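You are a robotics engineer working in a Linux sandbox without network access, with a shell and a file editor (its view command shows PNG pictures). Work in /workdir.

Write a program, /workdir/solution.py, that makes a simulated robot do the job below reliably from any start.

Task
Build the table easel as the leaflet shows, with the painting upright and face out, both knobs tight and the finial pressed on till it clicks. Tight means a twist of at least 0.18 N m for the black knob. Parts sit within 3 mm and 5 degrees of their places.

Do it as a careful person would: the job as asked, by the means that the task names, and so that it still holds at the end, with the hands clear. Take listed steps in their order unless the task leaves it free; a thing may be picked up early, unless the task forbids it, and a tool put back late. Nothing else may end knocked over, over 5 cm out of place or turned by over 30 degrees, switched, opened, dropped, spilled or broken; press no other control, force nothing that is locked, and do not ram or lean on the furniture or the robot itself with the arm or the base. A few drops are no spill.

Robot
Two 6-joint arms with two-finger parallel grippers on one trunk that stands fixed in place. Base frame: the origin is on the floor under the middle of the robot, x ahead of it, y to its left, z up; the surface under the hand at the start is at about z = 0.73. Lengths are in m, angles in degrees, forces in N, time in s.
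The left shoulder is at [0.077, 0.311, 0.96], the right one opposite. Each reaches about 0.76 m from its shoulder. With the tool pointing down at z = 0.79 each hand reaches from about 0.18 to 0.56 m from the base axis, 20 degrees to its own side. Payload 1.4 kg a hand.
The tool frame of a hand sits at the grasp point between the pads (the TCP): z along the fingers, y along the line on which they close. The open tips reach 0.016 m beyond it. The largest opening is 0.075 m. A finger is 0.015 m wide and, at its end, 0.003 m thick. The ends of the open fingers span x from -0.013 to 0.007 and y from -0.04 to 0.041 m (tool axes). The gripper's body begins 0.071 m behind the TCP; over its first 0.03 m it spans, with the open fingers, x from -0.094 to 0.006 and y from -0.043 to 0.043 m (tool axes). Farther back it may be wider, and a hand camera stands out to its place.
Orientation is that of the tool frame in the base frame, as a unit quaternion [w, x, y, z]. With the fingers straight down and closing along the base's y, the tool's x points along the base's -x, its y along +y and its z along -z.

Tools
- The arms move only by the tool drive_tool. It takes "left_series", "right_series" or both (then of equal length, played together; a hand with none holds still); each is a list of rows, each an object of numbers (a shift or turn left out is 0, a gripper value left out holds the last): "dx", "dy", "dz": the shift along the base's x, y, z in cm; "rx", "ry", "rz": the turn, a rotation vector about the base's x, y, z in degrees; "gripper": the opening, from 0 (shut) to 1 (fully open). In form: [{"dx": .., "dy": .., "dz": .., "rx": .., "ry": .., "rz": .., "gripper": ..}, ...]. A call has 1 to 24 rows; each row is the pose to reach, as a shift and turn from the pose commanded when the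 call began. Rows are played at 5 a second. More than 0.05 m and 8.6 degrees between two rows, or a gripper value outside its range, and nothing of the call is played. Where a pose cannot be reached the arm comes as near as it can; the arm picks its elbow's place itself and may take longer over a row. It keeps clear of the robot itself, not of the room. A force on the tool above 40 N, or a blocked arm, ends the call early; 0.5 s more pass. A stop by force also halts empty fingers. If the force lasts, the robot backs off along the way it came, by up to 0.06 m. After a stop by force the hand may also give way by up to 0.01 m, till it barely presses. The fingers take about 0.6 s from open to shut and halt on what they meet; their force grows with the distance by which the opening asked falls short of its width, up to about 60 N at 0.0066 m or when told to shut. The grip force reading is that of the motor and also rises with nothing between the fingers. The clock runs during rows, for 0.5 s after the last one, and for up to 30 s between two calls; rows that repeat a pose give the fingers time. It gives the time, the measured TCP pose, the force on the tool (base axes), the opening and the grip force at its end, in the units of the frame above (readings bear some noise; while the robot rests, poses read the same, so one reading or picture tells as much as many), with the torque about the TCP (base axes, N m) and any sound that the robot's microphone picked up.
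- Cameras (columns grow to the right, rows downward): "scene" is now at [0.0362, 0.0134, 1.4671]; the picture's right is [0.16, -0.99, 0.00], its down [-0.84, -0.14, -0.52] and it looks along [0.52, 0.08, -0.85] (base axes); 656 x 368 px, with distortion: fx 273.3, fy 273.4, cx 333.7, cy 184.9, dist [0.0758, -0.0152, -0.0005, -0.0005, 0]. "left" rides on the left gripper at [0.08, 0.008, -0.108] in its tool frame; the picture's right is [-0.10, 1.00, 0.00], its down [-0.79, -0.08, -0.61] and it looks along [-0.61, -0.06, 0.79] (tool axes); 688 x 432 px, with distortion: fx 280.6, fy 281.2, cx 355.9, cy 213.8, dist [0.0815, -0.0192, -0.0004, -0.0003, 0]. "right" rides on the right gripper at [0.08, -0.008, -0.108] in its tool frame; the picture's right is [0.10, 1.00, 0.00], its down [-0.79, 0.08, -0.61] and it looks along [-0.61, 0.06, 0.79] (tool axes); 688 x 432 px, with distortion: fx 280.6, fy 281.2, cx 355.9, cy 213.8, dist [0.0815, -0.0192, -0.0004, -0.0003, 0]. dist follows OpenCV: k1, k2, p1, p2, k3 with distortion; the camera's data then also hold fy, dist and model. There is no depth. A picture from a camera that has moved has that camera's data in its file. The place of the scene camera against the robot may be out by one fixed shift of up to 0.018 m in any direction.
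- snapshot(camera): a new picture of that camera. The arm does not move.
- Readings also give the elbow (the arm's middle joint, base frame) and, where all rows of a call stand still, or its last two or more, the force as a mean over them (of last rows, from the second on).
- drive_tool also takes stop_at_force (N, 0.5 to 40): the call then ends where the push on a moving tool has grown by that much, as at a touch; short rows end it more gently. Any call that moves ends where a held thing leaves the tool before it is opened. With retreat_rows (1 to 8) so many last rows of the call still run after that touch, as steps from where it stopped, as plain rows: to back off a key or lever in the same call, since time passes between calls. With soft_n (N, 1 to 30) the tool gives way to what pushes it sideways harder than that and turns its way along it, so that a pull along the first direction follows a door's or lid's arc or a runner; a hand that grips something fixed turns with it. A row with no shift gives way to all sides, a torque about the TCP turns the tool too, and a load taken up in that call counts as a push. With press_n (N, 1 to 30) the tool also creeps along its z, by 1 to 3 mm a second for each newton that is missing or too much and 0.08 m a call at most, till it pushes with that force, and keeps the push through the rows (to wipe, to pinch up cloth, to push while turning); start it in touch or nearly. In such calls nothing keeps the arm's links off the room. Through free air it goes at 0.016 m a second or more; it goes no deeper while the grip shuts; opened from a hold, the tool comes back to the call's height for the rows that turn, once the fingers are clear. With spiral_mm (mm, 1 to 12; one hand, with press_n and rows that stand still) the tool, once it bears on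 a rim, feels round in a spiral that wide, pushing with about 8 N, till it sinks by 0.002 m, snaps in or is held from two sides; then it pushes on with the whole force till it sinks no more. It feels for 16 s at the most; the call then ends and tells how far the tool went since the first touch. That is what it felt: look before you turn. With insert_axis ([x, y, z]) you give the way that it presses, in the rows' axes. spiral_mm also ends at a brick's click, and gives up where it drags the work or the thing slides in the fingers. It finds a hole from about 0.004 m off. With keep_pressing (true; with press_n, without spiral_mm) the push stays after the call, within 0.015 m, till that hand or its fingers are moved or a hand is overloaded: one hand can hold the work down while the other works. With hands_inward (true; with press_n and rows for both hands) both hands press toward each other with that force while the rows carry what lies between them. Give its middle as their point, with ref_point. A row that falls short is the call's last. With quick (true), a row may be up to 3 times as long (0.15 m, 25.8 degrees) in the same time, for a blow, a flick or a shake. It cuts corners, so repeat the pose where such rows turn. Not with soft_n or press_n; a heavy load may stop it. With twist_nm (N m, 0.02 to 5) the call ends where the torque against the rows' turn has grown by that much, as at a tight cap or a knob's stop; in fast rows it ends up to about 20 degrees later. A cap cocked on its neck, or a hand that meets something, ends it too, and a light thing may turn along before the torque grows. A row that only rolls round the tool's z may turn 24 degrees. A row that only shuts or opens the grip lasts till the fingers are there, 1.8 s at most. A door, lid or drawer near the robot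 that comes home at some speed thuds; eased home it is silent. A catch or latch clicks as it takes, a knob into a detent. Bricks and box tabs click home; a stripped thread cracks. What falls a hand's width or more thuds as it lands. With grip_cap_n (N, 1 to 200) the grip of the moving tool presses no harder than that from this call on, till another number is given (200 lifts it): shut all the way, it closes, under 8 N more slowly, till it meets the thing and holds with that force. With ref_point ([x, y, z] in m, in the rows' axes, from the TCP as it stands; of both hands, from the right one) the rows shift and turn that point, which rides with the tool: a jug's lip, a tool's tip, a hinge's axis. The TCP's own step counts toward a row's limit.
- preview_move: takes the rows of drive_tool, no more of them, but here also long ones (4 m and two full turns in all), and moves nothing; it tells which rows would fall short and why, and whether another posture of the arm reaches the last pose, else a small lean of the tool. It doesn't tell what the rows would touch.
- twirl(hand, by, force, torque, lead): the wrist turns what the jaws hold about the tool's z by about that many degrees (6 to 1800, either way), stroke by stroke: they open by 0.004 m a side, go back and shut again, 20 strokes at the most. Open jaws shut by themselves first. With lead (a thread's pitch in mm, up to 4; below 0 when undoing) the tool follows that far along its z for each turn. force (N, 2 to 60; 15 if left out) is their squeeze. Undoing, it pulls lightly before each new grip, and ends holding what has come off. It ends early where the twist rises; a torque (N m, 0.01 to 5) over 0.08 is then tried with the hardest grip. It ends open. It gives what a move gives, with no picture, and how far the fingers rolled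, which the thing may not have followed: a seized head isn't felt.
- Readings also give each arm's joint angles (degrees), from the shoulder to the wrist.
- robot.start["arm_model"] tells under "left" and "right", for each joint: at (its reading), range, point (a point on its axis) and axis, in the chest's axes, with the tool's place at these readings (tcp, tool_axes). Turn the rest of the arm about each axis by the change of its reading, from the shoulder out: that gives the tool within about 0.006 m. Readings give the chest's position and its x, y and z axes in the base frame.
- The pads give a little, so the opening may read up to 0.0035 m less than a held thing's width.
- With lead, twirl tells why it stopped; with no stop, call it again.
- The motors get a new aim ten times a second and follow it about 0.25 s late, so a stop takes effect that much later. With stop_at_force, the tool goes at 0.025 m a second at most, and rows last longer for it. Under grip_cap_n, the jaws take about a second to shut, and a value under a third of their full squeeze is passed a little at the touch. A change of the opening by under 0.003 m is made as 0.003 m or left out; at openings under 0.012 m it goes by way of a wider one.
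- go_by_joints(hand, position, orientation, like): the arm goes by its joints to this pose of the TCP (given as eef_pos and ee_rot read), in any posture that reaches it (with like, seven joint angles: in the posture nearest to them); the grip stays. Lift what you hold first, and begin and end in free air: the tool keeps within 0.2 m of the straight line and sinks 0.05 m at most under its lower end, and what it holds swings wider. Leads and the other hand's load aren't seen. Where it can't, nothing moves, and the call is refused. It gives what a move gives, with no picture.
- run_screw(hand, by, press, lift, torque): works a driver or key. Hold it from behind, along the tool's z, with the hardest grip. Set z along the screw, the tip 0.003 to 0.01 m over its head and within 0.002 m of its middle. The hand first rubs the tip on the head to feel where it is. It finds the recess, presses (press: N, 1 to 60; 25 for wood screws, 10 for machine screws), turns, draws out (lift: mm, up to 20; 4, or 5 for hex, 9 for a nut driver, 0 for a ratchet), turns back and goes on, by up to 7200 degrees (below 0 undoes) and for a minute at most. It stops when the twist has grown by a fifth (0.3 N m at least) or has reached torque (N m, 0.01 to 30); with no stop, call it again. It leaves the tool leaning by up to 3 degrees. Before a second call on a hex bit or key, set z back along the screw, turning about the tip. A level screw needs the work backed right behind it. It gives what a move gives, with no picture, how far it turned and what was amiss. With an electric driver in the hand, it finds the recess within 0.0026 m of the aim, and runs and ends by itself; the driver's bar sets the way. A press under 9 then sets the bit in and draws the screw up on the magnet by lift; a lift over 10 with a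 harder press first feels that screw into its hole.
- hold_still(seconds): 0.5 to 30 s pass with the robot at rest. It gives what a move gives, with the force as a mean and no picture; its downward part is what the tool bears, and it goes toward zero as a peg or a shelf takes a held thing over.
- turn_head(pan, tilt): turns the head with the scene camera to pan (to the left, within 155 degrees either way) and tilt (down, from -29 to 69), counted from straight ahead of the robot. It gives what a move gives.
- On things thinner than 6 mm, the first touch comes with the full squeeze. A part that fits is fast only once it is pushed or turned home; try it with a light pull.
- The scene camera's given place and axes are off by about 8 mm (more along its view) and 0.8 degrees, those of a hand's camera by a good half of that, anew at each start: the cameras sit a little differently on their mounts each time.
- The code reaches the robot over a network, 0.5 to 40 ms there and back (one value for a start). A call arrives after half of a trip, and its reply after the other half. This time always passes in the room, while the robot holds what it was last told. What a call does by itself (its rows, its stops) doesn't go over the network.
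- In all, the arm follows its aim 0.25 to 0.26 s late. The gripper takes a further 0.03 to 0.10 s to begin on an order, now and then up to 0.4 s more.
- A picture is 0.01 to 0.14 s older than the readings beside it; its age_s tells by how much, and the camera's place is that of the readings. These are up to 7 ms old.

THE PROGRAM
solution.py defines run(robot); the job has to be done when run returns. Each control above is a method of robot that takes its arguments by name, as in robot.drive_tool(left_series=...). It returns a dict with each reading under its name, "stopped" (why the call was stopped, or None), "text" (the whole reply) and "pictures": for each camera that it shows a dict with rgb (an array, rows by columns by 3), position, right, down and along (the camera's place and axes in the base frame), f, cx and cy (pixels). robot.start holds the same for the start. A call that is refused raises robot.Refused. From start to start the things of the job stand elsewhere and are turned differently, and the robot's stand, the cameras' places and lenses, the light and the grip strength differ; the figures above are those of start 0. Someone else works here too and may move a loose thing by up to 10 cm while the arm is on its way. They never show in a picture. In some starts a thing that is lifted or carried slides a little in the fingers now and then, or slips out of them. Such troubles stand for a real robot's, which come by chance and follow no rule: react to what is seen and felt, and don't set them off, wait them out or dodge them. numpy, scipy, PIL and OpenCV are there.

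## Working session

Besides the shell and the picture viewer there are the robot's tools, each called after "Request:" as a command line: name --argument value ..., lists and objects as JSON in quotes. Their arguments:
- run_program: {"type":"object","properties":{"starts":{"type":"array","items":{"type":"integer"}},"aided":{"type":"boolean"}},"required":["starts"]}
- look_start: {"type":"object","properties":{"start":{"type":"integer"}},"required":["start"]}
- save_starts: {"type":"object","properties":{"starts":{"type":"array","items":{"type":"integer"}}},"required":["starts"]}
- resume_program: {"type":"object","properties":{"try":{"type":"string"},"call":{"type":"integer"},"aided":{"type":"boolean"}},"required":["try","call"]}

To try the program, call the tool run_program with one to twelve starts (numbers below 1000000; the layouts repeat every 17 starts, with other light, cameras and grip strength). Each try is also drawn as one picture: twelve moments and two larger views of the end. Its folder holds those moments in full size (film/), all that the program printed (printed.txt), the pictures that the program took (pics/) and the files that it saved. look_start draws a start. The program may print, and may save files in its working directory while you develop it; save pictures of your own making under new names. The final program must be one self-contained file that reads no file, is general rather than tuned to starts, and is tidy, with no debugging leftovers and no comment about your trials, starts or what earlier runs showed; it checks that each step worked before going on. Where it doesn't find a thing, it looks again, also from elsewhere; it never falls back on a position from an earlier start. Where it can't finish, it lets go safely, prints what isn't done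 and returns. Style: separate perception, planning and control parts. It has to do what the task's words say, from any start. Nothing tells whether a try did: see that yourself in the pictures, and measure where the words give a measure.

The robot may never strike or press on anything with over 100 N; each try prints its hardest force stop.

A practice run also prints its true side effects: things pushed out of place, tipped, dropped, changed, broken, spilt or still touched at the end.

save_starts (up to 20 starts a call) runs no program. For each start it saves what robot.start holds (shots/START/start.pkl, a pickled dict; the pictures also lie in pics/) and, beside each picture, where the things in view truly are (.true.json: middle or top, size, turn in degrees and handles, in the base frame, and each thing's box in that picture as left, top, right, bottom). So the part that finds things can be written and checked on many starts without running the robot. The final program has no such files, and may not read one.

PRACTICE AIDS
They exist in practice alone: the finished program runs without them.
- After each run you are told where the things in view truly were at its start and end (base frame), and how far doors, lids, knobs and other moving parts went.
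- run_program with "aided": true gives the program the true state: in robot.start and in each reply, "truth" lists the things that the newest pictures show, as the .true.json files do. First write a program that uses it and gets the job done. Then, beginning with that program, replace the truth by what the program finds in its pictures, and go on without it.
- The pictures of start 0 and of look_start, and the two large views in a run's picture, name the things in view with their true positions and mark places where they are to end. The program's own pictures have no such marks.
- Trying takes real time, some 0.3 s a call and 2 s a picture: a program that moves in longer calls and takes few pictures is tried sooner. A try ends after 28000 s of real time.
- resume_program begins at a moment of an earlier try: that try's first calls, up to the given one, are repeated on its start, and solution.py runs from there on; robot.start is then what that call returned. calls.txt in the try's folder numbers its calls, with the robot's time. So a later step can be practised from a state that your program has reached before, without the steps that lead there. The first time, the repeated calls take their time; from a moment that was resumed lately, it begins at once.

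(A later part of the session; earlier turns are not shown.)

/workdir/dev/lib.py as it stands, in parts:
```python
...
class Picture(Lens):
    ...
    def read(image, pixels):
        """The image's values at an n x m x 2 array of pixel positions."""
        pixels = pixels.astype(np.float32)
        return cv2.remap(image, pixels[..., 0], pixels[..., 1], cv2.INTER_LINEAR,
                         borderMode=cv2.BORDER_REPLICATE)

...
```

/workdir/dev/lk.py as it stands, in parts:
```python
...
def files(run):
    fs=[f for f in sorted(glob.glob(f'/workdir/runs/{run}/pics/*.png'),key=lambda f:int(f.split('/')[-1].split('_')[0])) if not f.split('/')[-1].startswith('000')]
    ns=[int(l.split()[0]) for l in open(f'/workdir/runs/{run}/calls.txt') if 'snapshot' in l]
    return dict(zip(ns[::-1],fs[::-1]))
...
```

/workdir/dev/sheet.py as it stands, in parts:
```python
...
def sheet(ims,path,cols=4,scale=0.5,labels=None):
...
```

```bash
cd /workdir/dev; python mv.py 034_start65 585 676 | cut -c1-200; cat mv.py | head -30; sed -n 1,174p src/c2_robot.py | grep -n -i -E "finger|camera|body|FINGERTIP|SLACK" | head -40
```

```text
586.4 right from [ 0.4  -0.05  0.93] to [ 0.32 -0.01  0.8 ] miss [0.2 -0.2 -0.2|0.0 0.0 -0.2] F [1.4, -2.2, 3.8]
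    goal [ 29.8  30.2 136.  -26.8  53.7  50.3] aim [ 30.3  31.1 136.5 -28.1  54.6  51.2] got [ 29.8  30.1 136.  -26.7  53.7  50.1] None []
588.7 left from [0.3  0.08 0.81] to [0.3  0.07 0.81] miss [1.0 -0.9 -2.5|0.1 -0.3 -0.1] F [-6.7, 7.5, 2.5]
    goal [ 31.1  22.6 120.2  29.1  54.2 -51.7] aim [ 31.8  23.7 119.3  29.1  54.5 -51.2] got [ 30.7  22.1 120.6  29.4  53.9 -52. ] None []
591.5 left from [0.3  0.08 0.82] to [0.3  0.07 0.81] miss [1.9 -1.1 -3.5|0.1 -0.2 -0.4] F [-6.7, 10.0, 5.3]
    goal [ 31.4  22.8 120.2  28.5  54.2 -51.1] aim [ 32.1  23.8 119.3  26.9  54.6 -50.6] got [ 30.8  22.2 120.5  29.1  53.9 -51.4] None []
594.2 left from [0.3  0.07 0.82] to [0.3  0.07 0.81] miss [1.6 -1.3 -3.9|0.1 -0.2 -0.6] F [-6.0, 9.2, 5.3]
    goal [ 31.6  22.9 120.   28.6  54.4 -50.9] aim [ 32.2  23.9 119.1  27.1  54.9 -50.3] got [ 31.   22.3 120.2  29.4  54.1 -51. ] None []
600.9 right from [ 0.32 -0.01  0.8 ] to [ 0.34 -0.03  0.83] miss [-0.6 0.5 0.3|-0.0 -0.2 0.2] F [-8.0, -0.4, 3.3]
    goal [ 20.6  50.1  97.9  60.1  34.6 112.3] aim [ 20.3  51.4  97.1  61.2  33.3 113.3] got [ 20.6  50.2  97.7  60.3  34.8 112.5] None []
607.7 right from [ 0.34 -0.03  0.83] to [ 0.31 -0.01  0.81] miss [-0.5 -0.4 0.1|0.1 0.2 -0.0] F [5.1, 1.5, -4.8]
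    goal [ 27.6  32.  139.4 -34.1  46.9  55.3] aim [ 28.   30.6 140.  -35.4  47.8  54.6] got [ 27.5  32.1 139.2 -33.7  46.7  55.1] None []
616.9 right from [ 0.31 -0.01  0.81] to [ 0.28 -0.02  0.85] miss [-0.4 2.9 -0.3|-0.3 0.3 0.6] F [4.3, 1.5, -4.8]
    goal [  28.7   16.5  140.     2.5   22.4 -108.9] aim [  29.1   15.3  140.7    3.5   21.1 -109.5] got [  28.7   16.2  140.4    2.7   22.7 -108.6] None []
619.0 left from [0.3  0.07 0.81] to [0.3  0.07 0.82] miss [5.1 1.3 -2.6|-0.6 0.5 -0.6] F [0.3, 4.7, -4.6]
    goal [ 32.4  22.3 118.6  31.2  56.3 -49.9] aim [ 32.9  20.8 117.8  31.8  57.3 -49.3] got [ 31.8  21.9 119.1  31.4  57.  -49.9] None []
622.4 left from [0.3  0.08 0.82] to [0.3  0.07 0.82] miss [1.6 -0.1 -0.7|0.1 -0.2 -0.4] F [-4.8, 8.0, 2.7]
    goal [ 32.3  22.4 119.1  30.4  56.  -49.8] aim [ 32.9  23.5 118.1  28.7  55.  -49.2] got [ 31.9  22.4 119.3  30.4  55.7 -49.8] None []
628.4 right from [ 0.28 -0.03  0.85] to [ 0.33 -0.03  0.83] miss [-1.4 1.0 0.7|-0.3 -0.2 -0.2] F [5.8, 1.3, -2.8]
    goal [ 39.9  13.1 148.3 -36.   82.9  22.8] aim [ 40.4  12.  148.9 -37.6  83.7  23.7] got [ 39.9  13.2 148.1 -36.2  82.7  22.6] None []
633.6 right from [ 0.33 -0.02  0.83] to [ 0.38 -0.04  0.88] miss [-0.6 -0.0 1.0|-0.2 -0.1 0.3] F [-7.0, 0.8, 3.2]
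    goal [ 17.6  23.8 133.7 -25.4  16.6 -70.5] aim [ 17.3  24.8 132.9 -24.5  15.2 -71.2] got [ 17.7  23.9 133.5 -25.1  16.5 -70.2] None []
635.7 left from [0.3  0.07 0.82] to [0.3  0.07 0.82] miss [0.8 -0.4 -1.1|0.4 -0.5 -0.2] F [-1.4, 5.8, 1.0]
    goal [ 32.6  22.4 119.1  30.   56.6 -48.8] aim [ 33.2  22.4 118.2  28.6  57.4 -48.2] got [ 32.1  22.3 119.2  30.3  55.9 -49.1] None []
640.1 right from [ 0.38 -0.04  0.88] to [ 0.29 -0.02  0.86] miss [-1.8 0.5 0.2|0.1 -0.3 -0.2] F [2.6, -2.3, 4.6]
    goal [ 26.4  26.9 153.3 -70.   38.9  39.1] aim [ 26.9  27.7 153.8 -71.5  39.8  40. ] got [ 26.4  26.7 153.3 -70.   39.2  39.1] None []
645.4 right from [ 0.29 -0.02  0.86] to [ 0.31 -0.02  0.88] miss [0.3 1.2 0.3|-0.2 -0.1 0.1] F [-0.5, -0.1, -4.9]
    goal [ 28.7   9.6 143.8 -10.4  29.8 -99.1] aim [ 29.1   8.5 143.   -9.5  28.5 -99.9] got [ 28.6   9.8 143.6  -9.8  29.7 -99.5] None []
647.6 left from [0.3  0.07 0.82] to [0.3  0.07 0.82] miss [1.9 -0.6 -1.7|-0.1 0.2 -0.3] F [3.8, 2.4, 0.9]
    goal [ 33.   22.  119.1  29.7  57.  -47.2] aim [ 33.6  20.5 118.3  28.3  57.7 -46.7] got [ 32.8  21.7 119.3  30.   57.2 -47.3] None []
655.8 right from [ 0.31 -0.03  0.88] to [ 0.3  -0.04  0.82] miss [-0.7 -0.5 0.0|-0.1 -0.1 -0.0] F [-5.3, -4.3, 1.9]
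    goal [ 31.   17.1 133.3   6.   69.1  65. ] aim [ 31.5  18.1 132.6   4.7  70.   65.9] got [ 30.9  17.1 133.5   5.7  69.1  64.9] None []
660.8 right from [ 0.3  -0.04  0.82] to [ 0.26 -0.03  0.87] miss [0.2 1.4 0.9|-0.3 0.2 -0.3] F [-4.9, 0.9, 2.6]
    goal [ 22.6  37.2 124.   44.9  19.3 110.9] aim [ 22.2  38.3 123.4  45.5  18.  111.9] got [ 22.7  37.1 124.4  43.3  19.2 112. ] None []
669.9 right from [ 0.26 -0.03  0.87] to [ 0.23 -0.06  0.87] miss [-0.4 -0.2 -0.3|-0.2 -0.0 -0.1] F [5.2, 4.2, -1.6]
    goal [ 47.2  -7.1 139.6  24.2  92.4  75.2] aim [ 47.7  -8.1 140.4  23.   93.1  74.5] got [ 47.1  -7.4 139.8  24.   92.3  75. ] None []
672.5 left from [0.3  0.07 0.82] to [0.29 0.06 0.82] miss [-1.8 1.6 -0.7|-0.3 -0.2 0.1] F [6.9, -1.7, -1.8]
    goal [ 33.4  19.4 125.2  20.7  54.3 -42. ] aim [ 33.9  18.  125.8  19.6  53.2 -41.4] got [ 33.4  19.4 125.   20.6  54.4 -41.9] None []
from tools import *
import sys
tr=pickle.load(open(f'/workdir/runs/{sys.argv[1]}/trace.pkl','rb'));a,b=float(sys.argv[2]),float(sys.argv[3])
for t in tr:
    if t[0]=='move' and a<=t[7]['clock']<=b:
        _,h,start,post,aims,q,free,rep=t
        print(rep['clock'],h,'from',tool_at(h,start)[:3,3].round(3),'to',tool_at(h,post[-1])[:3,3].round(3),'miss',six(step_between(tool_at(h,post[-1]),tool_at(h,q))),'F',rep[h+'_wrist_force'])
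        print('    goal',(post[-1]/DEG).round(1),'aim',(aims[-1]/DEG).round(1),'got',(q/DEG).round(1), rep['stopped'], re.findall('out of reach.*',rep['text']))
2:# The robot's body: kinematics (for one posture or an array of them) and shapes
13:CAMERA_MOUNT = {
97:# A finger's cross-sections: z, the span in x, and the span in y from the pad outward (mm).
98:FINGER = np.array([(-60.5, -80, 7.2, 2.95, 26.6), (-32.5, -49, 6.0, 2.16, 16.45),
102:def make_finger(side):
103:    rings = [rectangle(x1 - x0, y1 - y0, z, (x0 + x1) / 2, side * (y0 + y1) / 2) for z, x0, x1, y0, y1 in FINGER]
106:        shape.body(rings[k:k + 2], ends=(0, int(k == 2)))
113:FINGER_SHAPES = {side: make_finger(side) for side in (1, -1)}
115:CAMERA_SHAPE = Shape().block(104, 12, -126, -113, 32).block(34, 32, -132, -102, 86)
120:def finger_balls():
121:    """Balls (x, y, z, radius) that fill the finger on the +y side, with its pad at y = 0."""
124:        x0, x1, y0, y1 = (np.interp(z, FINGER[:, 0], FINGER[:, k]) for k in range(1, 5))
133:FINGER_BALLS = finger_balls()
134:# The balls of the hand's body and of the links are a little too large, to keep these well clear.
135:BODY_BALLS = MM * np.add((0, 0, 0, 3),
147:    """Balls that fill the hand, with the fingers at each of the openings."""
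148:    fingers = [(FINGER_BALLS + (0, opening / 2, 0, 0)) * (1, side, 1, 1) for opening in openings for side in (1, -1)]
149:    return np.concatenate(fingers + [BODY_BALLS])
164:    """The (shape, pose) pairs of a hand: its two fingers, its body and its camera."""
165:    fingers = [(FINGER_SHAPES[side], tool @ shift(y=side * opening / 2)) for side in (1, -1)]
166:    return fingers + [(HAND_SHAPE, tool), (CAMERA_SHAPE, tool)]
```

```bash
cd /workdir/dev; ls ../runs/034_start65/pics | sed -n '/^3[0-4][0-9]_.*png/p' | tr '\n' ' '; cat lk.py; cat crop.py; sed -n 95,150p src/c2_robot.py
```

```text
307_left.png 313_right.png 316_right.png 321_right.png 325_right.png 329_right.png 332_right.png 335_right.png 337_right.png 339_right.png 341_right.png 344_right.png 347_right.png 349_left.png from tools import *
import sys
def looks(run):
    tr=pickle.load(open(f'/workdir/runs/{run}/trace.pkl','rb'));return {t[4]:t for t in tr if t[0]=='look'}
def files(run):
    fs=[f for f in sorted(glob.glob(f'/workdir/runs/{run}/pics/*.png'),key=lambda f:int(f.split('/')[-1].split('_')[0])) if not f.split('/')[-1].startswith('000')]
    ns=[int(l.split()[0]) for l in open(f'/workdir/runs/{run}/calls.txt') if 'snapshot' in l]
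    return dict(zip(ns[::-1],fs[::-1]))
def load_picture(f):
    d=json.load(open(f[:-4]+'.json'));d['rgb']=cv2.imread(f)[:,:,::-1].copy();return Picture(d)
def view_of(run,L,n):
    t=L[n];w=load(World(),t[2]);h=w.hands[t[1]];f=files(run)[n];assert t[1] in f
    return View(w,load_picture(f),h.camera),[w.things[i] for i in t[3]]
if __name__=='__main__':
    run=sys.argv[1];L=looks(run);ims=[];ns=list(map(int,sys.argv[2:]))
    for n in ns:
        v,wanted=view_of(run,L,n);w=v.world
        near=[t for t in w.things if t.known and np.linalg.norm(t.middle-v.pose[:3,3])<0.4+t.shape.radius]
        f=v.check(near);ims.append(draw(v,near,marks=f))
    sheet(ims,'/tmp/lk.png',2,1.0,ns)
"""crop.py RUN n...: crops round the first wanted thing, plain and with its edges"""
from lk import *
run=sys.argv[1];L=looks(run);ims=[];ns=list(map(int,sys.argv[2:]))
for n in ns:
    v,wanted=view_of(run,L,n);w=v.world;t=wanted[0]
    f=v.check([t for t in w.things if t.known and np.linalg.norm(t.middle-v.pose[:3,3])<0.4+t.shape.radius])
    c=apply(inverse(v.pose),t.middle);p=v.picture.project(c[None])[0];r=max(20,1.8*t.shape.radius/c[2]*280);k=110/r
    im=cv2.warpAffine(v.picture.rgb[:,:,::-1].copy(),np.array([[k,0,110-k*p[0]],[0,k,110-k*p[1]]]),(220,220),flags=cv2.INTER_CUBIC);im=np.clip(255*(im/255.)**0.7,0,255).astype(np.uint8)
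    im2=im.copy()
    for q in v.render([t],2.0)[0].pixel: cv2.circle(im2,tuple(((q-p)*k+110).astype(int)),1,(0,255,0) if f.get(t) else (0,0,255),-1)
    ims.append(np.vstack([im,im2]))
sheet(ims,'/tmp/lk.png',6,1.0,ns)


# A finger's cross-sections: z, the span in x, and the span in y from the pad outward (mm).
FINGER = np.array([(-60.5, -80, 7.2, 2.95, 26.6), (-32.5, -49, 6.0, 2.16, 16.45),
                   (-10.5, -29.2, 5.9, 0.72, 7.36), (16.2, -6, 5.9, 0.0, 2.75)])


def make_finger(side):
    rings = [rectangle(x1 - x0, y1 - y0, z, (x0 + x1) / 2, side * (y0 + y1) / 2) for z, x0, x1, y0, y1 in FINGER]
    shape = Shape()
    for k in range(3):
        shape.body(rings[k:k + 2], ends=(0, int(k == 2)))
    x, _, z = (shape.start + shape.end).T / 2 / MM
    outward = (side * shape.face_a[:, 1] > 0.5) | (side * shape.face_b[:, 1] > 0.5)
    shape.trust[(z < -33) | ((x < -5) & (z < 10) & outward)] = 0
    return shape.block(104, 27, -75, -54, -44, side * 15, trust=0)


FINGER_SHAPES = {side: make_finger(side) for side in (1, -1)}
HAND_SHAPE = Shape().block(106, 90, -92, -63, -44).block(58, 58, -165, -92, -44).block(24, 30, -110, -92, -84)
CAMERA_SHAPE = Shape().block(104, 12, -126, -113, 32).block(34, 32, -132, -102, 86)
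LINK_SHAPES = [(4, Shape().block(130, 66, -33, 33, -30)), (3, Shape().block(84, 70, -40, 50, -8)),
               (2, Shape().block(66, 66, 0, 245, -56)), (1, Shape().block(80, 90, -40, 305))]


def finger_balls():
    """Balls (x, y, z, radius) that fill the finger on the +y side, with its pad at y = 0."""
    balls, z = [], 14.8
    while z > -58:
        x0, x1, y0, y1 = (np.interp(z, FINGER[:, 0], FINGER[:, k]) for k in range(1, 5))
        r = (y1 - y0) / 2
        for x in np.linspace(x0 + 1.2 * r, x1 - 0.9 * r, math.ceil((x1 - x0) / max(2 * r, 4.5))):
            balls.append((x, y0 + r, z, r))
        z -= max(1.5 * r, 4.0)
    balls += [(x, y, -61, 8) for x in (-89, -76, 0) for y in (9, 20)]
    return np.array(balls) * MM


FINGER_BALLS = finger_balls()
# The balls of the hand's body and of the links are a little too large, to keep these well clear.
BODY_BALLS = MM * np.add((0, 0, 0, 3),
    [(x, y, -78, 14) for x in np.linspace(-84, -5, 5) for y in (-31, -10, 10, 31)]
    + [(-84, 0, -98, 14)] + [(-44, 0, z, 29) for z in (-105, -125, -145)]
    + [(x, 0, -119, 8) for x in (-5, 10, 25, 40, 55, 68)] + [(85, y, -115, 15) for y in (-6, 6)])
LINK_BALLS = [(link, MM * np.add((0, 0, 0, 8), balls)) for link, balls in (
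    (4, [(0, 0, 0, 38), (-40, 0, 0, 38), (-72, 0, 0, 38)]),
    (3, [(0, 0, 0, 46), (-35, 0, 36, 34)]),
    (2, [(-58, 0, z, 36) for z in (60, 105, 150, 195)]),
    (1, [(0, 0, z, 48) for z in (90, 150, 210)] + [(0, 0, 264, 62)]))]


def hand_balls(*openings):
    """Balls that fill the hand, with the fingers at each of the openings."""
    fingers = [(FINGER_BALLS + (0, opening / 2, 0, 0)) * (1, side, 1, 1) for opening in openings for side in (1, -1)]
    return np.concatenate(fingers + [BODY_BALLS])
```

```bash
cd /workdir/dev; cat > sh2.py <<'E'
"""sh2.py RUN n...: plain pictures of some looks, brightened"""
from lk import *
run=sys.argv[1];F=files(run);ns=list(map(int,sys.argv[2:]))
print(sorted(k for k in F if min(ns)-10<k<max(ns)+10))
ns=[min(F,key=lambda k:abs(k-n)) for n in ns]
ims=[np.clip(255*(cv2.imread(F[n])/255.)**0.7,0,255).astype(np.uint8) for n in ns]
sheet(ims,'/tmp/lk.png',2,1.0,ns)
E
python sh2.py 034_start65 299 328 331 333 335 337
```

```text
[292, 295, 298, 300, 302, 304, 307, 309, 311, 312, 315, 320, 322, 325, 327, 329, 332, 334, 336, 337, 340]
```

View /tmp/lk.png

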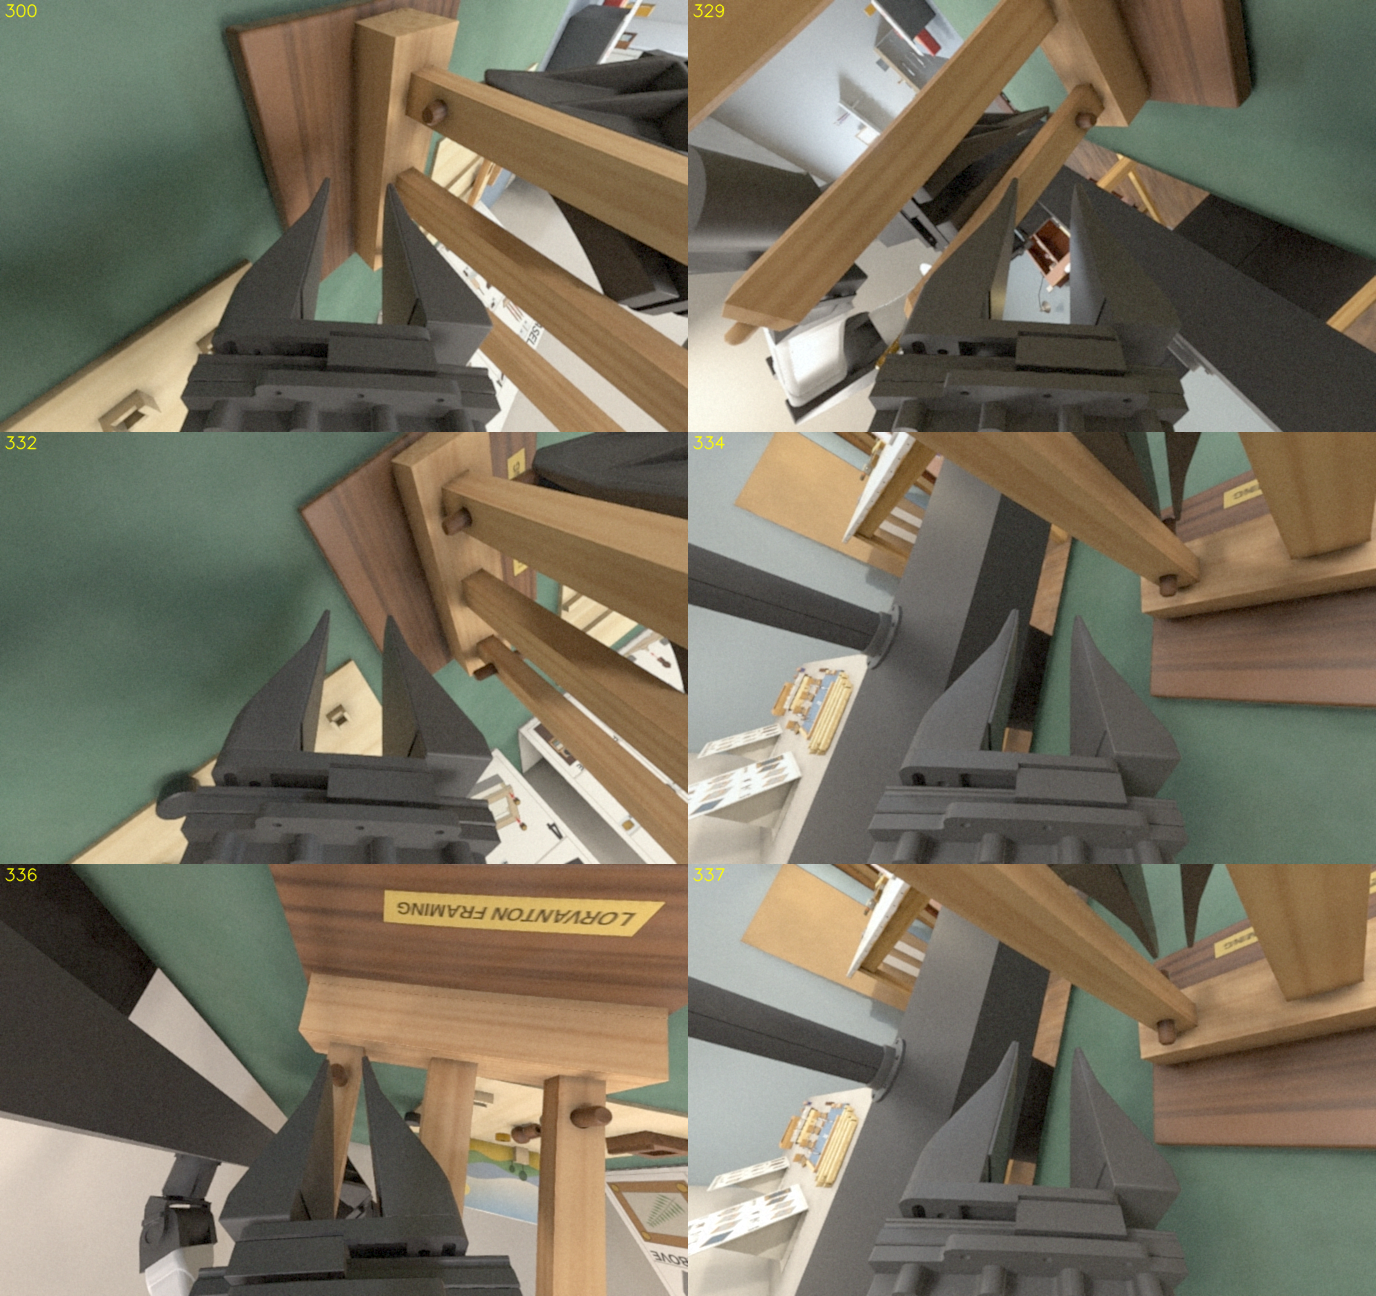

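```bash
cd /workdir/dev; cat src/j_routes.py
```

```text
# ======================================================================
# Planning, part 3: which hand takes a part how, and whether it has to change hands
# ======================================================================

BACK_OFF = 40 * MM
STAND_OFF = 22 * MM
TAKING_SLACK = 12 * MM
LEAVING_SLACK = 7 * MM
DEAD_END, TIGHT_FIT = 18.0, 10.0
SHOVES, RUN_UP, SHOVE_LAG = (35 * MM, 130 * MM), 12 * MM, 8 * MM
FINGERTIP, TIP_CORNER = shift(z=15 * MM), np.array([6, 2.75, 16.2]) * MM


@dataclass(eq=False)
class Berth:
    """Where a part is taken or put: its pose (or several), the shift that brings it clear, extra costs, and the force it takes."""
    pose: np.ndarray
    clear: np.ndarray
    slack: float
    weigh: object = None
    force: float = 0.0
    grasps: dict = None

    @property
    def stations(self):
        """The tool's way: (motion in the room, motion in its own axes, slack of the fingers). The first three are its ends."""
        count = math.ceil(np.linalg.norm(self.clear) / 0.03)
        return ([(np.eye(4), shift(z=-back), self.slack) for back in (0, BACK_OFF)]
                + [(shift(*self.clear * k / count), np.eye(4), 0.0) for k in range(count, -1, -1)]
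                + [(np.eye(4), shift(z=-BACK_OFF / 2), self.slack)])


@dataclass(eq=False)
class Route:
    """The grasp to begin with, and the part's next pose: its goal, a meeting with the other hand, or the table.

    For a shove, there is no grasp, and the poses are those between which the tool goes.
    """
    cost: float
    hand: Hand
    grasp: Grasps
    then: str
    pose: np.ndarray
    next_grasp: Grasps = None


def resting(T, kind, slack=TAKING_SLACK):
    """The berth of a part that lies somewhere. No finger goes under it."""
    return Berth(T, Z * (0.045 if kind.name == "painting" else 0.03), slack,
                 lambda tools, cost: np.where(np.abs(tools[..., 2, 1]) < 0.5, cost, np.inf))


def shoved(thing, point, way):
    """The poses through which a part goes, roughly, when a point of it is pushed along the table."""
    poses = [thing.pose]
    for k in range(4):
        here = point + k * way / 4
        arm = (here - apply(poses[-1], thing.shape.middle)) * (1, 1, 0)
        angle = np.cross(arm, way / 4)[2] / (arm @ arm + thing.shape.radius ** 2 / 4)
        poses.append(shift(*here + way / 4) @ turn_z(angle) @ shift(*-here) @ poses[-1])
    return np.array(poses)


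def stroke_lengths(cost):
    """For each spin of a round part, how many further ones, clockwise, are workable too."""
    workable, length = np.isfinite(cost), np.zeros(cost.shape, int)
    for k in range(1, 14):
        workable = workable & np.isfinite(np.roll(cost, k, axis=-2))
        length += workable
    return length


def goal_of(step, easel):
    """The berth at which a step's part is let go."""
    out = easel[:3, :3] @ step.out

    def weigh(tools, cost):
        slant = 1 - np.abs(tools[..., :3, :3] @ unit(TOOL_OFFSET) @ out)
        if step.kind.name == "knob":
            length = stroke_lengths(cost)
            return np.where(length >= 4, cost + 10 / np.maximum(length, 1) + slant, np.inf)
        return cost + 3 * slant if step.kind.name in ("peg", "finial") else cost

    return Berth(easel @ step.lifted(0), out * (step.travel + STAND_OFF), LEAVING_SLACK, weigh, 25.0 * (step.kind.name == "finial"))


def room_cost(room):
    return 0.9 * np.exp(-room / (12 * DEG))


def gap_cost(gap):
    return 1.2 * np.exp(-gap / (2.5 * MM))


def cheapest(routes):
    return min((route for route in routes if route), key=lambda route: route.cost, default=None)


class RoutePlanner(MotionPlanner):
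    def __init__(self, world):
        super().__init__(world)
        self.failures = []

    def dislike(self, hand, tools):
        """An extra cost for poses of the tool near those at which the hand has failed."""
        cost = np.zeros(len(tools))
        for failed in (tool for who, tool in self.failures if who is hand):
            apart = (tools - failed)[:, :3] / (0.5, 0.5, 0.5, 15 * MM)
            cost += 4 * np.exp(-np.sum(apart ** 2, (1, 2)))
        return np.minimum(cost, 7.5)

    def rate(self, hand, kind, grasps, berth, space, tight=np.inf):
        """The cost of working at the berth, for each of its poses, each look-alike pose and each grasp. With no margin, add `tight`."""
        tools = berth.pose[..., None, None, :, :] @ kind.alike()[:, None] @ grasps.tool
        flat, width = tools.reshape(-1, 4, 4), np.broadcast_to(grasps.width, tools.shape[:-2]).ravel()
        stations = berth.stations
        room, gap = np.full((2, len(flat)), np.inf)
        live = np.arange(len(flat))
        for before, after, _ in stations[:3]:
            postures = hand.rough_joints(before @ flat[live] @ after)
            room[live] = np.minimum(room[live], joint_room(postures))
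            if berth.force:
                aims = postures + torques_for(hand.name, postures, berth.pose[:3, 3], -berth.force * unit(berth.clear)) / STIFFNESS
                room[live] = np.minimum(room[live], joint_room(aims) + 3 * DEG)
            live = live[room[live] > (0.5 if tight < np.inf else 4) * DEG]
        for every, (before, after, slack) in itertools.product((7, 1), stations):
            for across in np.unique(width[live]):
                some = live[width[live] == across]
                frames = hand.frames_for(before @ flat[some] @ after)
                balls = hand_balls(min(across + slack, FULL_OPENING))[::-every]
                gap[some] = np.minimum(gap[some], space.clearance(arm_balls(frames, balls), 0.012))
            live = live[gap[live] > (-1.5 if tight < np.inf else 1.0) * MM]
        cost = np.full(len(flat), np.inf)
        cost[live] = room_cost(room[live]) + gap_cost(gap[live]) + self.dislike(hand, flat[live])
        cost = np.where((room > 4 * DEG) & (gap > MM), cost, cost + tight).reshape(tools.shape[:-2])
        return berth.weigh(tools, cost) if berth.weigh else cost

    def takers(self, thing, space):
        """For each hand, the grasps by which it can take the part where it lies, or the one it has."""
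        if thing.holder:
            grasp = Grasps(inverse(thing.local)[None], np.array([thing.width]), np.zeros(1))
            return {hand: grasp.pick(slice(int(hand is thing.holder))) for hand in self.world.hands.values()}
        grasps, alike, found = grasps_of(thing.kind), thing.kind.alike(), {}
        for hand in self.world.hands.values():
            cost = self.rate(hand, thing.kind, grasps, resting(thing.pose, thing.kind), space)
            if np.isfinite(cost).sum() < 40:
                cost = np.minimum(cost, 1.5 + self.rate(hand, thing.kind, grasps, resting(thing.pose, thing.kind, LEAVING_SLACK), space))
            found[hand] = Grasps(alike[cost.argmin(0)] @ grasps.tool, grasps.width, None).costing(grasps.cost + cost.min(0))
        return found

    def opening_round(self, hand, thing, tool, width):
        """How wide to open the fingers for a grasp: less where there is little room."""
        balls = arm_balls(hand.frames_for(thing.pose @ tool), hand_balls(width + TAKING_SLACK))
        return width + (LEAVING_SLACK if self.space(without=thing).clearance(balls) < 0.3 * MM else TAKING_SLACK)

    def finishers(self, kind, goal, space):
        """For each hand, the grasps by which it can put the part at the goal."""
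        if goal.grasps is None:
            grasps = grasps_of(kind)
            goal.grasps = {hand: grasps.costing(grasps.cost + self.rate(hand, kind, grasps, goal, space, TIGHT_FIT).min(0))
                           for hand in self.world.hands.values()}
        return goal.grasps

    def direct(self, hand, kind, grasps, goal, space, tight):
        if not len(grasps):
            return None
        cost = self.rate(hand, kind, grasps, goal, space, tight) + grasps.cost
        like, best = np.unravel_index(cost.argmin(), cost.shape)
        if np.isfinite(cost.min()):
            return Route(cost.min(), hand, grasps.pick([best]), "goal", goal.pose @ kind.alike()[like])

    @functools.cache
    def meeting_postures(self, hand):
        """Postures that put a hand where the other one can come, too."""
        postures = self.random.uniform(JOINT_LOW, JOINT_HIGH, (400000, 6))
        postures = postures[(joint_room(postures) > 14 * DEG) & (np.abs(postures[:, 0] - 25 * DEG) < 65 * DEG)]
        x, y, z = tool_at(hand.name, postures)[:, :3, 3].T
        return postures[(np.abs(x - 0.4) < 0.16) & (np.abs(y) < 0.25) & (np.abs(z - 1.0) < 0.17)][:2500]

    def by_other_hand(self, giver, kind, gives, takes, space):
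        """The best way to pass the part from one hand to the other."""
        taker, drawn_back = self.world.other(giver), shift(z=-BACK_OFF)
        if not len(gives) or not len(takes):
            return None
        postures = self.meeting_postures(giver)
        postures = postures[space.clearance(arm_balls(giver.frames_at(postures), hand_balls(0.05)[::-3]), 0.05) > 2.5 * LEEWAY]
        tools = giver.frames_at(postures)[:, 6]
        own_room = np.minimum(joint_room(postures), joint_room(giver.rough_joints(tools @ drawn_back)))
        gives, takes = gives.variety(24), takes.variety(60).moved(kind.alike(30 * DEG))
        options = []
        for a, (give, width, cost) in enumerate(zip(gives.tool, gives.width, gives.cost)):
            hand = Space(hand_shapes(give, width + LEAVING_SLACK))
            gap = np.array([hand.clearance(place_balls(takes.tool, hand_balls(across + TAKING_SLACK)), 0.02, table=False)
                            for across in (takes.width.min(), takes.width.max())]).min(0)
            fitting = takes.costing(np.where(gap > 4 * MM, takes.cost + np.exp(-gap / (8 * MM)), np.inf)).variety(10)
            for b, take in enumerate(fitting.tool):
                second = tools @ inverse(give) @ take
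                room = np.minimum(own_room, joint_room(taker.rough_joints(second)))
                live = np.flatnonzero(room > 7 * DEG)
                room = np.minimum(room[live], joint_room(taker.rough_joints(second[live] @ drawn_back)))
                live, room = live[room > 7 * DEG], room[room > 7 * DEG]
                total = cost + fitting.cost[b] + room_cost(room) + 2 * (tools[live, 2, 3] - 0.85) + self.dislike(taker, second[live])
                options += [(total[k], a, fitting.pick([b]), live[k]) for k in np.argsort(total)[:4]]
        for cost, a, take, k in sorted(options, key=lambda option: option[0])[:120]:
            part = tools[k] @ inverse(gives.tool[a])
            frames = taker.frames_for(part @ take.tool @ np.array([np.eye(4), drawn_back]))
            first = Space(arm_shapes(giver.frames_at(postures[k]), gives.width[a])[2:])
            balls = arm_balls(frames, hand_balls(FULL_OPENING))
            if (min(space.clearance(balls, 0.05).min(), space.clearance(place_balls(part, kind.balls), 0.05)) > 2 * LEEWAY
                    and first.clearance(arm_balls(frames, BODY_BALLS)).min() > 12 * MM):
                return Route(cost + 2.0, giver, gives.pick([a]), "other hand", part, take)

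    def passers(self, hand, kind, finishes, space):
        """The grasps from which a hand can pass the part on to some grasps of the other one."""
        grasps = grasps_of(kind).variety(70)
        routes = [self.by_other_hand(hand, kind, grasps.pick([k]), finishes, space) for k in range(len(grasps))]
        return grasps.costing(np.array([route.cost if route else np.inf for route in routes]))

    def free_spots(self, kind, space, count):
        """Poses in which the part could lie on the bare table."""
        spots = np.array([shift(x, y, TABLE_Z) @ turn_z(yaw) @ kind.rests[int(rest * kind.steady)] for x, y, yaw, rest in
                          self.random.uniform((0.22, -0.45, 0, 0), (0.52, 0.45, 2 * math.pi, 1), (12 * count, 4))])
        return spots[space.clearance(place_balls(spots, kind.balls), table=False) > 0.02][:count]

    def by_table(self, kind, takers, finishers, space):
        """The best way to put the part down so that it can be taken anew, if possible by one of the finishers."""
        spots = self.free_spots(kind, space, 30 if kind.is_round else 150)
        if not len(spots):
            return None
        berth, onward, routes = resting(spots, kind), np.full(len(spots), DEAD_END), []
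        for hand, grasps in finishers.items():
            if len(grasps):
                grasps = grasps.variety(20)
                onward = np.minimum(onward, (self.rate(hand, kind, grasps, berth, space) + grasps.cost).min((1, 2)))
        for hand, grasps in takers.items():
            if len(grasps):
                grasps = grasps.variety(20)
                cost = self.rate(hand, kind, grasps, berth, space) + grasps.cost + onward[:, None, None]
                spot, like, best = np.unravel_index(cost.argmin(), cost.shape)
                if np.isfinite(cost.min()):
                    routes.append(Route(cost.min() + 1.5, hand, grasps.pick([best]), "table", spots[spot] @ kind.alike()[like]))
        return cheapest(routes)

    def pushes(self, hand, thing, space, by_hook, count=24000):
        """Pairs of the tool's poses between which the shut fingertips can push at a side of the part, or drag it by a hole."""
        outward = unit((thing.middle - hand.shoulder.pose[:3, 3]) * (1, 1, 0))
        aside = self.random.normal(size=(2, count, 3)) * (1, 1, 0)
        if by_hook:
            points, ways = self.random.choice(apply(thing.pose, np.multiply(thing.kind.hooks, MM)), count), unit(0.5 * aside[0] - outward)
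        else:
            points, normals = apply(thing.pose, thing.shape.skin), thing.shape.skin_normal @ thing.pose[:3, :3].T
            highest = min(points[:, 2].max() - 4 * MM, points[:, 2].min() + 18 * MM)
            spot = self.random.choice(np.flatnonzero((np.abs(normals[:, 2]) < 0.5) & (points[:, 2] < highest)), count)
            ways = -unit(normals[spot] * (1, 1, 0))
            points = points[spot] - RUN_UP * ways
        slant = self.random.uniform(0, 1.6, (count, 1)) * outward + 0.35 * aside[1]
        tools = frame(slant - Z, self.random.normal(size=(count, 3)), points) @ inverse(FINGERTIP)
        own, live = Space([(thing.shape, shift(z=-13 * MM * by_hook) @ thing.pose)]), np.arange(count)
        live = live[joint_room(hand.rough_joints(tools)) > 4 * DEG][:2500]
        for height in (0.0, 0.03):
            live = live[own.clearance(place_balls(shift(z=height) @ tools[live], hand_balls(0.0)), 0.01) > 2.5 * MM][:600]
        lengths = self.random.uniform(SHOVES[0], SHOVES[1] if by_hook else 1.5 * SHOVES[0], (len(live), 1))
        tools = np.repeat(tools[live, None], 9, 1)
        tools[..., :3, 3] += np.linspace(0, (lengths + SHOVE_LAG) * ways[live], 9, axis=1)
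        tools = np.concatenate([shift(z=0.03) @ tools[:, [0, -1]], tools], 1)
        tools = tools[joint_room(hand.rough_joints(tools)).min(1) > 4 * DEG]
        return tools[space.clearance(arm_balls(hand.frames_for(tools), hand_balls(0.0)), 0.01).min(1) > 2.5 * MM][:, [2, -1]]

    def by_shove(self, thing, space):
        """The best way to push or drag a part that no hand can take toward a place where one can."""
        routes, grasps = [], grasps_of(thing.kind).variety(300)
        for hand, by_hook in itertools.product(self.world.hands.values(), {False, bool(thing.kind.hooks)}):
            pushes, shoulder = self.pushes(hand, thing, space, by_hook), hand.shoulder.pose[:3, 3]
            tips, costs = (pushes @ FINGERTIP)[..., :3, 3], self.dislike(hand, pushes[:, 0]) + 2 * pushes[:, 0, 2, 2]
            for k in distinct(tips.reshape(-1, 6), -costs, 15 * MM, 50):
                way = tips[k, 1] - tips[k, 0]
                poses = shoved(thing, tips[k, 0] + RUN_UP * unit(way), way - SHOVE_LAG * unit(way))
                gaps = space.clearance(place_balls(shift(z=4 * MM) @ poses, thing.kind.balls), table=False)
                if gaps.min() < min(gaps[0], 0) - 1.5 * MM:
                    continue
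                choices = np.isfinite(self.rate(hand, thing.kind, grasps, resting(poses[-1], thing.kind), space)).sum()
                nearer = np.linalg.norm(thing.middle - shoulder) - np.linalg.norm(apply(poses[-1], thing.shape.middle) - shoulder)
                if choices > 2 or nearer > 10 * MM:
                    routes.append(Route(DEAD_END + costs[k] - 10 * nearer - math.log(1 + choices), hand, None, "shove", pushes[k]))
        return cheapest(routes)

    def indirect(self, kind, takers, onward, space):
        """The best way from some grasps to some others, both given for each hand."""
        return cheapest([self.by_table(kind, takers, onward, space)] + [
            self.by_other_hand(hand, kind, grasps, onward[self.world.other(hand)], space) for hand, grasps in takers.items() if kind.passable])

    def route(self, thing, goal):
        """The best way to get the part from where it is to the goal, or None."""
        kind, space = thing.kind, self.space(without=thing)
        takers = self.takers(thing, space)
        if not any(map(len, takers.values())):
            return self.by_shove(thing, space)
        best = cheapest(self.direct(hand, kind, grasps, goal, space, 0 if thing.holder else TIGHT_FIT) for hand, grasps in takers.items())
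        if best is None or best.cost > (8.5 if thing.holder else 4.5):
            finishers = self.finishers(kind, goal, space)
            best = cheapest([best, self.indirect(kind, takers, finishers, space)])
            if kind.passable and (best is None or best.cost > TIGHT_FIT + 2):
                passers = {hand: self.passers(hand, kind, finishers[self.world.other(hand)], space) for hand in takers}
                best = cheapest([best, self.indirect(kind, takers, passers, space)])
        return best if best or thing.holder else self.by_shove(thing, space)

    def best_finisher(self, thing):
        """The hand that can best work on a part that sits in the easel, the tool's pose in the part's axes, and the width."""
        goal, space = goal_of(thing.place, self.world.one("base").pose @ EASEL), self.space(without=thing)
        goal.clear = thing.pose[:3, 3] - goal.pose[:3, 3]
        grasps, routes = grasps_of(thing.kind), []
        for hand in self.world.hands.values():
            as_it_sits = self.rate(hand, thing.kind, grasps, Berth(thing.pose, -goal.clear, LEAVING_SLACK), space).min(0)
            routes.append(self.direct(hand, thing.kind, grasps.pick(np.isfinite(as_it_sits)), goal, space, np.inf))
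        best = cheapest(routes)
        if best is None:
            raise OutOfReach(thing)
        return best.hand, inverse(goal.pose) @ best.pose @ best.grasp.tool[0], best.grasp.width[0]

    def best_nudge(self, thing, way, count=6000):
        """The hand whose shut fingertips can best push a part by a shift in its own axes, and the tool's pose there at the touch."""
        toward, end = unit(way), min(np.multiply(thing.kind.ends, MM), key=way.dot)
        tools = frame(toward + unit(self.random.normal(size=(count, 3))), self.random.normal(size=(count, 3)))
        ahead = toward @ tools[:, :3, :3]
        inner = (TIP_CORNER - 1.5 * MM) * np.tanh(ahead / (0.15, 0.15, 0.001))
        leading = inner + ahead * np.sum(np.abs(ahead) * TIP_CORNER - ahead * inner, 1, keepdims=True)
        tools[:, :3, 3] = end - transform_each(tools, leading)
        own_gap = Space([(thing.shape, shift(*3 * MM * toward))]).clearance(place_balls(tools, hand_balls(0.0)), table=False)
        tools, space, routes = tools[own_gap > 2 * MM], self.space(without=thing), []
        stations = np.stack([thing.pose @ shift(*offset) @ tools for offset in (-RUN_UP * toward, way / 2, way + 2 * MM * toward)], 1)
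        stations = np.concatenate([stations[:, :1] @ shift(z=-BACK_OFF * t) for t in (1, 0.5)] + [stations], 1)
        for hand in self.world.hands.values():
            room = joint_room(hand.rough_joints(stations)).min(1)
            live = np.flatnonzero(room > 4 * DEG)[:600]
            gap = space.clearance(arm_balls(hand.frames_for(stations[live]), hand_balls(0.0)), 0.015).min(1)
            cost = room_cost(room[live]) + gap_cost(gap / 2) - 0.5 * tools[live, :3, 2] @ toward + self.dislike(hand, thing.pose @ tools[live])
            routes += [Route(cost[k], hand, None, "nudge", tools[live[k]]) for k in np.flatnonzero(gap > 1.5 * MM)]
        if not routes:
            raise OutOfReach(thing)
        return cheapest(routes).hand, cheapest(routes).pose

    def easiest(self, things, goal):
        """That one of some like parts which is the easiest to get to the goal, and its route."""
        routes = {thing: self.route(thing, goal) for thing in things}
        best = cheapest(routes.values())
        if best is None:
            raise Missing(things[0], "seems to be out of reach")
        return next(thing for thing in things if routes[thing] is best), best
```

```bash
cd /workdir/dev; cat src/h_space.py src/j_site.py
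```

```text
# ======================================================================
# Planning, part 1: obstacles and grasps
# ======================================================================

class Space:
    """The obstacles of one moment, from (shape, pose) pairs and maybe the clutter."""

    def __init__(self, placed, clutter=None):
        self.solids, self.clutter = [], clutter
        for shape, T in placed:
            for solid in shape.solids:
                corners, normals = apply(T, solid.corners), solid.planes[:, :3] @ T[:3, :3].T
                self.solids.append((corners.min(0), corners.max(0), normals.T.astype(np.float32),
                                    (solid.planes[:, 3] - normals @ T[:3, 3]).astype(np.float32)))

    def clearance(self, balls, enough=0.03, table=True, clutter=True):
        """For each set of balls (... x m x 4), about how far it is from any obstacle, up to `enough`."""
        flat = balls.reshape(-1, 4).astype(np.float32)
        x, y, z, r = np.ascontiguousarray(flat.T)
        gap = np.minimum(z - r - TABLE_Z, enough) if table else np.full(len(r), enough)
        if clutter and self.clutter:
            gap = np.minimum(gap, self.clutter.gaps(x, y, z) - r)
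        reach = r + enough
        lows, highs = (x - reach, y - reach, z - reach), (x + reach, y + reach, z + reach)
        least, most = np.array([a.min(initial=9) for a in lows]), np.array([a.max(initial=-9) for a in highs])
        for low, high, normals, offsets in self.solids:
            if np.any(least > high) or np.any(most < low):
                continue
            near = np.flatnonzero((lows[2] < high[2]) & (lows[1] < high[1]) & (highs[1] > low[1]))
            near = near[(lows[0][near] < high[0]) & (highs[0][near] > low[0]) & (highs[2][near] > low[2])]
            gap[near] = np.minimum(gap[near], (flat[near, :3] @ normals + offsets).max(1, initial=-9) - r[near])
        return gap.reshape(balls.shape[:-1]).min(-1)


@dataclass(eq=False)
class Grasps:
    """Parallel arrays: the tool's pose in the part's axes, the width gripped, and a cost."""
    tool: np.ndarray
    width: np.ndarray
    cost: np.ndarray

    def __len__(self):
        return len(self.cost)

    def pick(self, which):
        return Grasps(self.tool[which], self.width[which], self.cost[which])

    def costing(self, cost):
        """Those with a finite cost, cheapest first."""
        return Grasps(self.tool, self.width, cost).pick(np.argsort(cost)[:np.isfinite(cost).sum()])

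    @property
    def traits(self):
        return np.c_[self.tool[:, :3, 3] / 0.03, self.tool[:, :3, 2] / 0.35, self.tool[:, :3, 1] / 0.5]

    def variety(self, count):
        """Some of the cheapest ones, no two of them much alike."""
        return self.pick(np.array(distinct(self.traits, -self.cost, 1.0, count), int))

    def moved(self, motions):
        """Each of them after each of the motions."""
        tools = (motions[None] @ self.tool[:, None]).reshape(-1, 4, 4)
        return Grasps(tools, np.repeat(self.width, len(motions)), np.repeat(self.cost, len(motions)))


# Where on the pad a grip's middle may lie (x and z in mm), and at what cost.
PAD_SPOTS = ((-5, 2, 0.0), (-3, 7, 0.25), (-1, 10.5, 0.7), (0, 13, 1.1), (3, 12.8, 1.3))


@functools.cache
def grasps_of(kind):
    """All the ways in which a hand can hold that kind of part."""
    tools, widths, costs = [], [], []
    own = Space([(kind.shape, np.eye(4))])
    for middle, axis, width, cost in kind.grips:
        start = frame(axis, X if abs(axis[2]) > 0.9 else Z, np.multiply(middle, MM))
        for flip, (x, z, pad_cost) in itertools.product((1,) if kind.is_round and axis[2] == 0 else (1, -1), PAD_SPOTS):
            around = np.array([start @ turn_z(a) @ turn_x(flip * 90 * DEG) @ turn_y(90 * DEG) @ at_mm(-x, 0, -z)
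                               for a in np.arange(0, 360, 7.5) * DEG])
            balls = place_balls(around, hand_balls((width + 8) * MM))
            fits = own.clearance(balls, table=False) > 2 * MM
            tools += list(around[fits])
            widths += [width * MM] * fits.sum()
            costs += [cost + pad_cost] * fits.sum()
    return Grasps(np.array(tools), np.array(widths), np.array(costs))


# ======================================================================
# Planning, part 4: where to stand the base, so that the short arms reach every step
# ======================================================================

CHANGE_OF_HANDS, CHANGE_OF_GRIP = 3.0, 6.0


class SitePlanner(RoutePlanner):
    def free_sites(self):
        base = self.world.one("base")
        sites = np.array([shift(x, y, TABLE_Z) @ turn_z(yaw) for x in np.arange(0.26, 0.45, 0.02)
                          for y in np.arange(-0.24, 0.25, 0.03) for yaw in np.arange(0, 360, 12) * DEG])
        rim = np.c_[base.shape.skin[:360:3], np.zeros(120)]
        sites = sites[self.space(without=base).clearance(place_balls(sites, rim), table=False) > 0.02]
        return sites[np.linalg.norm(sites[:, :2, 3], axis=1) < 0.47]

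    def fetching_costs(self, kind):
        """For each hand and each grasp, what it would cost to get such a part held that way."""
        grasps, costs = grasps_of(kind), []
        for thing in self.world.all(kind.name):
            direct = np.array([self.rate(hand, kind, grasps, resting(thing.pose, kind), self.space(without=thing)).min(0)
                               for hand in self.world.hands.values()])
            passed = np.where(np.isfinite(direct[::-1].min(1, keepdims=True)) & kind.passable, CHANGE_OF_HANDS, CHANGE_OF_GRIP)
            costs.append(np.minimum(direct, passed))
        return dict(zip(self.world.hands.values(), grasps.cost + np.mean(costs, 0)))

    def reach_costs(self, step, sites, fetching):
        """About what a step would cost at each site, judged by the easel's own parts and the arms' reach."""
        easel, kind, all_grasps = shift(z=TABLE_Z) @ EASEL, step.kind, grasps_of(step.kind)
        berth = goal_of(step, easel)
        built = Space([(earlier.kind.shape, easel @ earlier.place) for earlier in STEPS[:STEPS.index(step)]])
        tools = berth.pose @ kind.alike()[:, None] @ all_grasps.tool
        gap = np.full(tools.shape[:2], np.inf)
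        for (before, after, slack), across in itertools.product(berth.stations, np.unique(all_grasps.width)):
            some = (all_grasps.width == across) & (gap > MM)
            balls = place_balls(before @ tools[some] @ after, hand_balls(across + slack)[::-4])
            gap[some] = np.minimum(gap[some], built.clearance(balls, 0.012))
        tightness = np.where(gap > MM, gap_cost(np.maximum(gap, 0)), np.inf)
        best = np.full(len(sites), np.inf)
        for hand, cost in fetching.items():
            traits = all_grasps.traits
            chosen = np.unique(np.concatenate([
                distinct(traits, -(own + tightness.min(0)), 1.0, 12 if kind.is_round else 50) for own in (cost, all_grasps.cost)]))
            chosen = chosen[np.isfinite(tightness.min(0)[chosen])]
            on_table = (sites @ shift(z=-TABLE_Z))[:, None, None]
            room = np.min([joint_room(hand.rough_joints(on_table @ (before @ tools[:, chosen] @ after)))
                           for before, after, _ in berth.stations[:3]], 0)
            costs = np.where(room > 6 * DEG, room_cost(room) + tightness[:, chosen], np.inf)
            costs += 25 * np.exp(-np.maximum(room, 0) / (5 * DEG)) * (kind.name != "knob")
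            best = np.minimum(best, (berth.weigh(tools[:, chosen], costs) + cost[chosen]).min((1, 2)))
        return best

    def rehearse(self, site):
        """What the routes of all steps would cost with the base at a site."""
        before, waiting, total = self.world.values(), list(self.world.things), 0.0
        try:
            for step in STEPS:
                goal = goal_of(step, site @ EASEL) if step.hosts else resting(site, step.kind)
                thing, route = self.easiest([thing for thing in waiting if thing.kind is step.kind], goal)
                thing.local = site @ EASEL @ step.place
                waiting.remove(thing)
                total += route.cost
                note("   ", step.name, "%.1f" % route.cost, route.hand.name, route.then)  # DEV
        except Setback as setback:
            note("   ", setback)  # DEV
            total += 100 * len(waiting)
        self.world.restore(before)
        return total

    def site(self):
        """The best pose for the base."""
        sites = self.free_sites()
        costs = np.zeros(len(sites))
        for name in ("ledge", "knob", "peg", "painting", "finial", "upright", "mast", "holder", "rail", "collar"):
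            fetching = self.fetching_costs(KINDS[name])
            for step in (step for step in STEPS if step.kind.name == name):
                costs += np.minimum(np.concatenate([self.reach_costs(step, sites, fetching)]), 30)
                hopeful = np.argsort(costs)[:max(150, len(costs) // 2)]
                sites, costs = sites[hopeful], costs[hopeful]
        traits = np.c_[sites[:, :2, 3] / 0.04, sites[:, :2, 0] / 0.3]
        best = (math.inf, None)
        for count, k in enumerate(distinct(traits, -costs, 1.0, 12)):
            note("  site", sites[k, :2, 3], round(heading(sites[k]) / DEG), "%.1f" % costs[k])  # DEV
            best = min(best, (costs[k] + self.rehearse(sites[k]) / 2, sites[k]), key=lambda pair: pair[0])
            if best[0] < 1.5 * costs[k] + 3 or (best[0] < costs[k] + 50 and count >= 3):
                break
        return best[1]
```

```bash
cd /workdir/dev; cat > st1.py <<'E'
import re,glob,sys,numpy as np,collections
TR={'mast':32,'upright':32,'peg':32,'ledge':193,'painting':7,'holder':69,'rail':31,'collar':17,'finial':11}
rows=collections.defaultdict(list)
for d in sorted(glob.glob('/workdir/runs/0[23][0-9]_start*')):
    if int(d.split('/')[-1][:3])<26: continue
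    try: L=open(d+'/log.txt').read().split('\n')
    except: continue
    step=None;pend=None
    for l in L:
        m=re.search(r'STEP (.*)',l)
        if m: step=m[1].split()[-1];pend=None
        m=re.search(r'move to ([-\d.]+): height ([-\d.]+) off (\[\[.*?\]\])',l)
        if m and step in TR:
            to,h,off=float(m[1]),float(m[2]),np.array(eval(m[3]))
            o=np.linalg.norm(off[0] if step=='peg' else off,axis=-1).max()
            if abs(to-TR[step]-6)<0.05: pend=o
            elif pend is not None:
                rows[step].append((pend,h<TR[step]-0.6*min(7,TR[step],4 if step=='finial' else 9),o));pend=None
for k,v in rows.items():
    v=np.array(v)
    print(k,len(v),' '.join('%s-%s: %d/%d'%(a,b,v[(v[:,0]>=a)&(v[:,0]<b),1].sum(),((v[:,0]>=a)&(v[:,0]<b)).sum()) for a,b in ((0,1),(1,1.5),(1.5,2.5),(2.5,9))))
E
python st1.py
```

```text
mast 33 0-1: 6/11 1-1.5: 5/8 1.5-2.5: 6/10 2.5-9: 2/4
upright 66 0-1: 14/22 1-1.5: 14/22 1.5-2.5: 11/21 2.5-9: 1/1
peg 54 0-1: 18/20 1-1.5: 9/12 1.5-2.5: 11/16 2.5-9: 2/6
ledge 15 0-1: 6/6 1-1.5: 2/2 1.5-2.5: 5/5 2.5-9: 2/2
painting 15 0-1: 5/5 1-1.5: 3/3 1.5-2.5: 6/6 2.5-9: 1/1
holder 14 0-1: 8/8 1-1.5: 2/2 1.5-2.5: 4/4 2.5-9: 0/0
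rail 90 0-1: 4/40 1-1.5: 6/32 1.5-2.5: 3/16 2.5-9: 0/2
collar 44 0-1: 13/24 1-1.5: 7/13 1.5-2.5: 4/7 2.5-9: 0/0
finial 14 0-1: 8/8 1-1.5: 2/5 1.5-2.5: 1/1 2.5-9: 0/0
```

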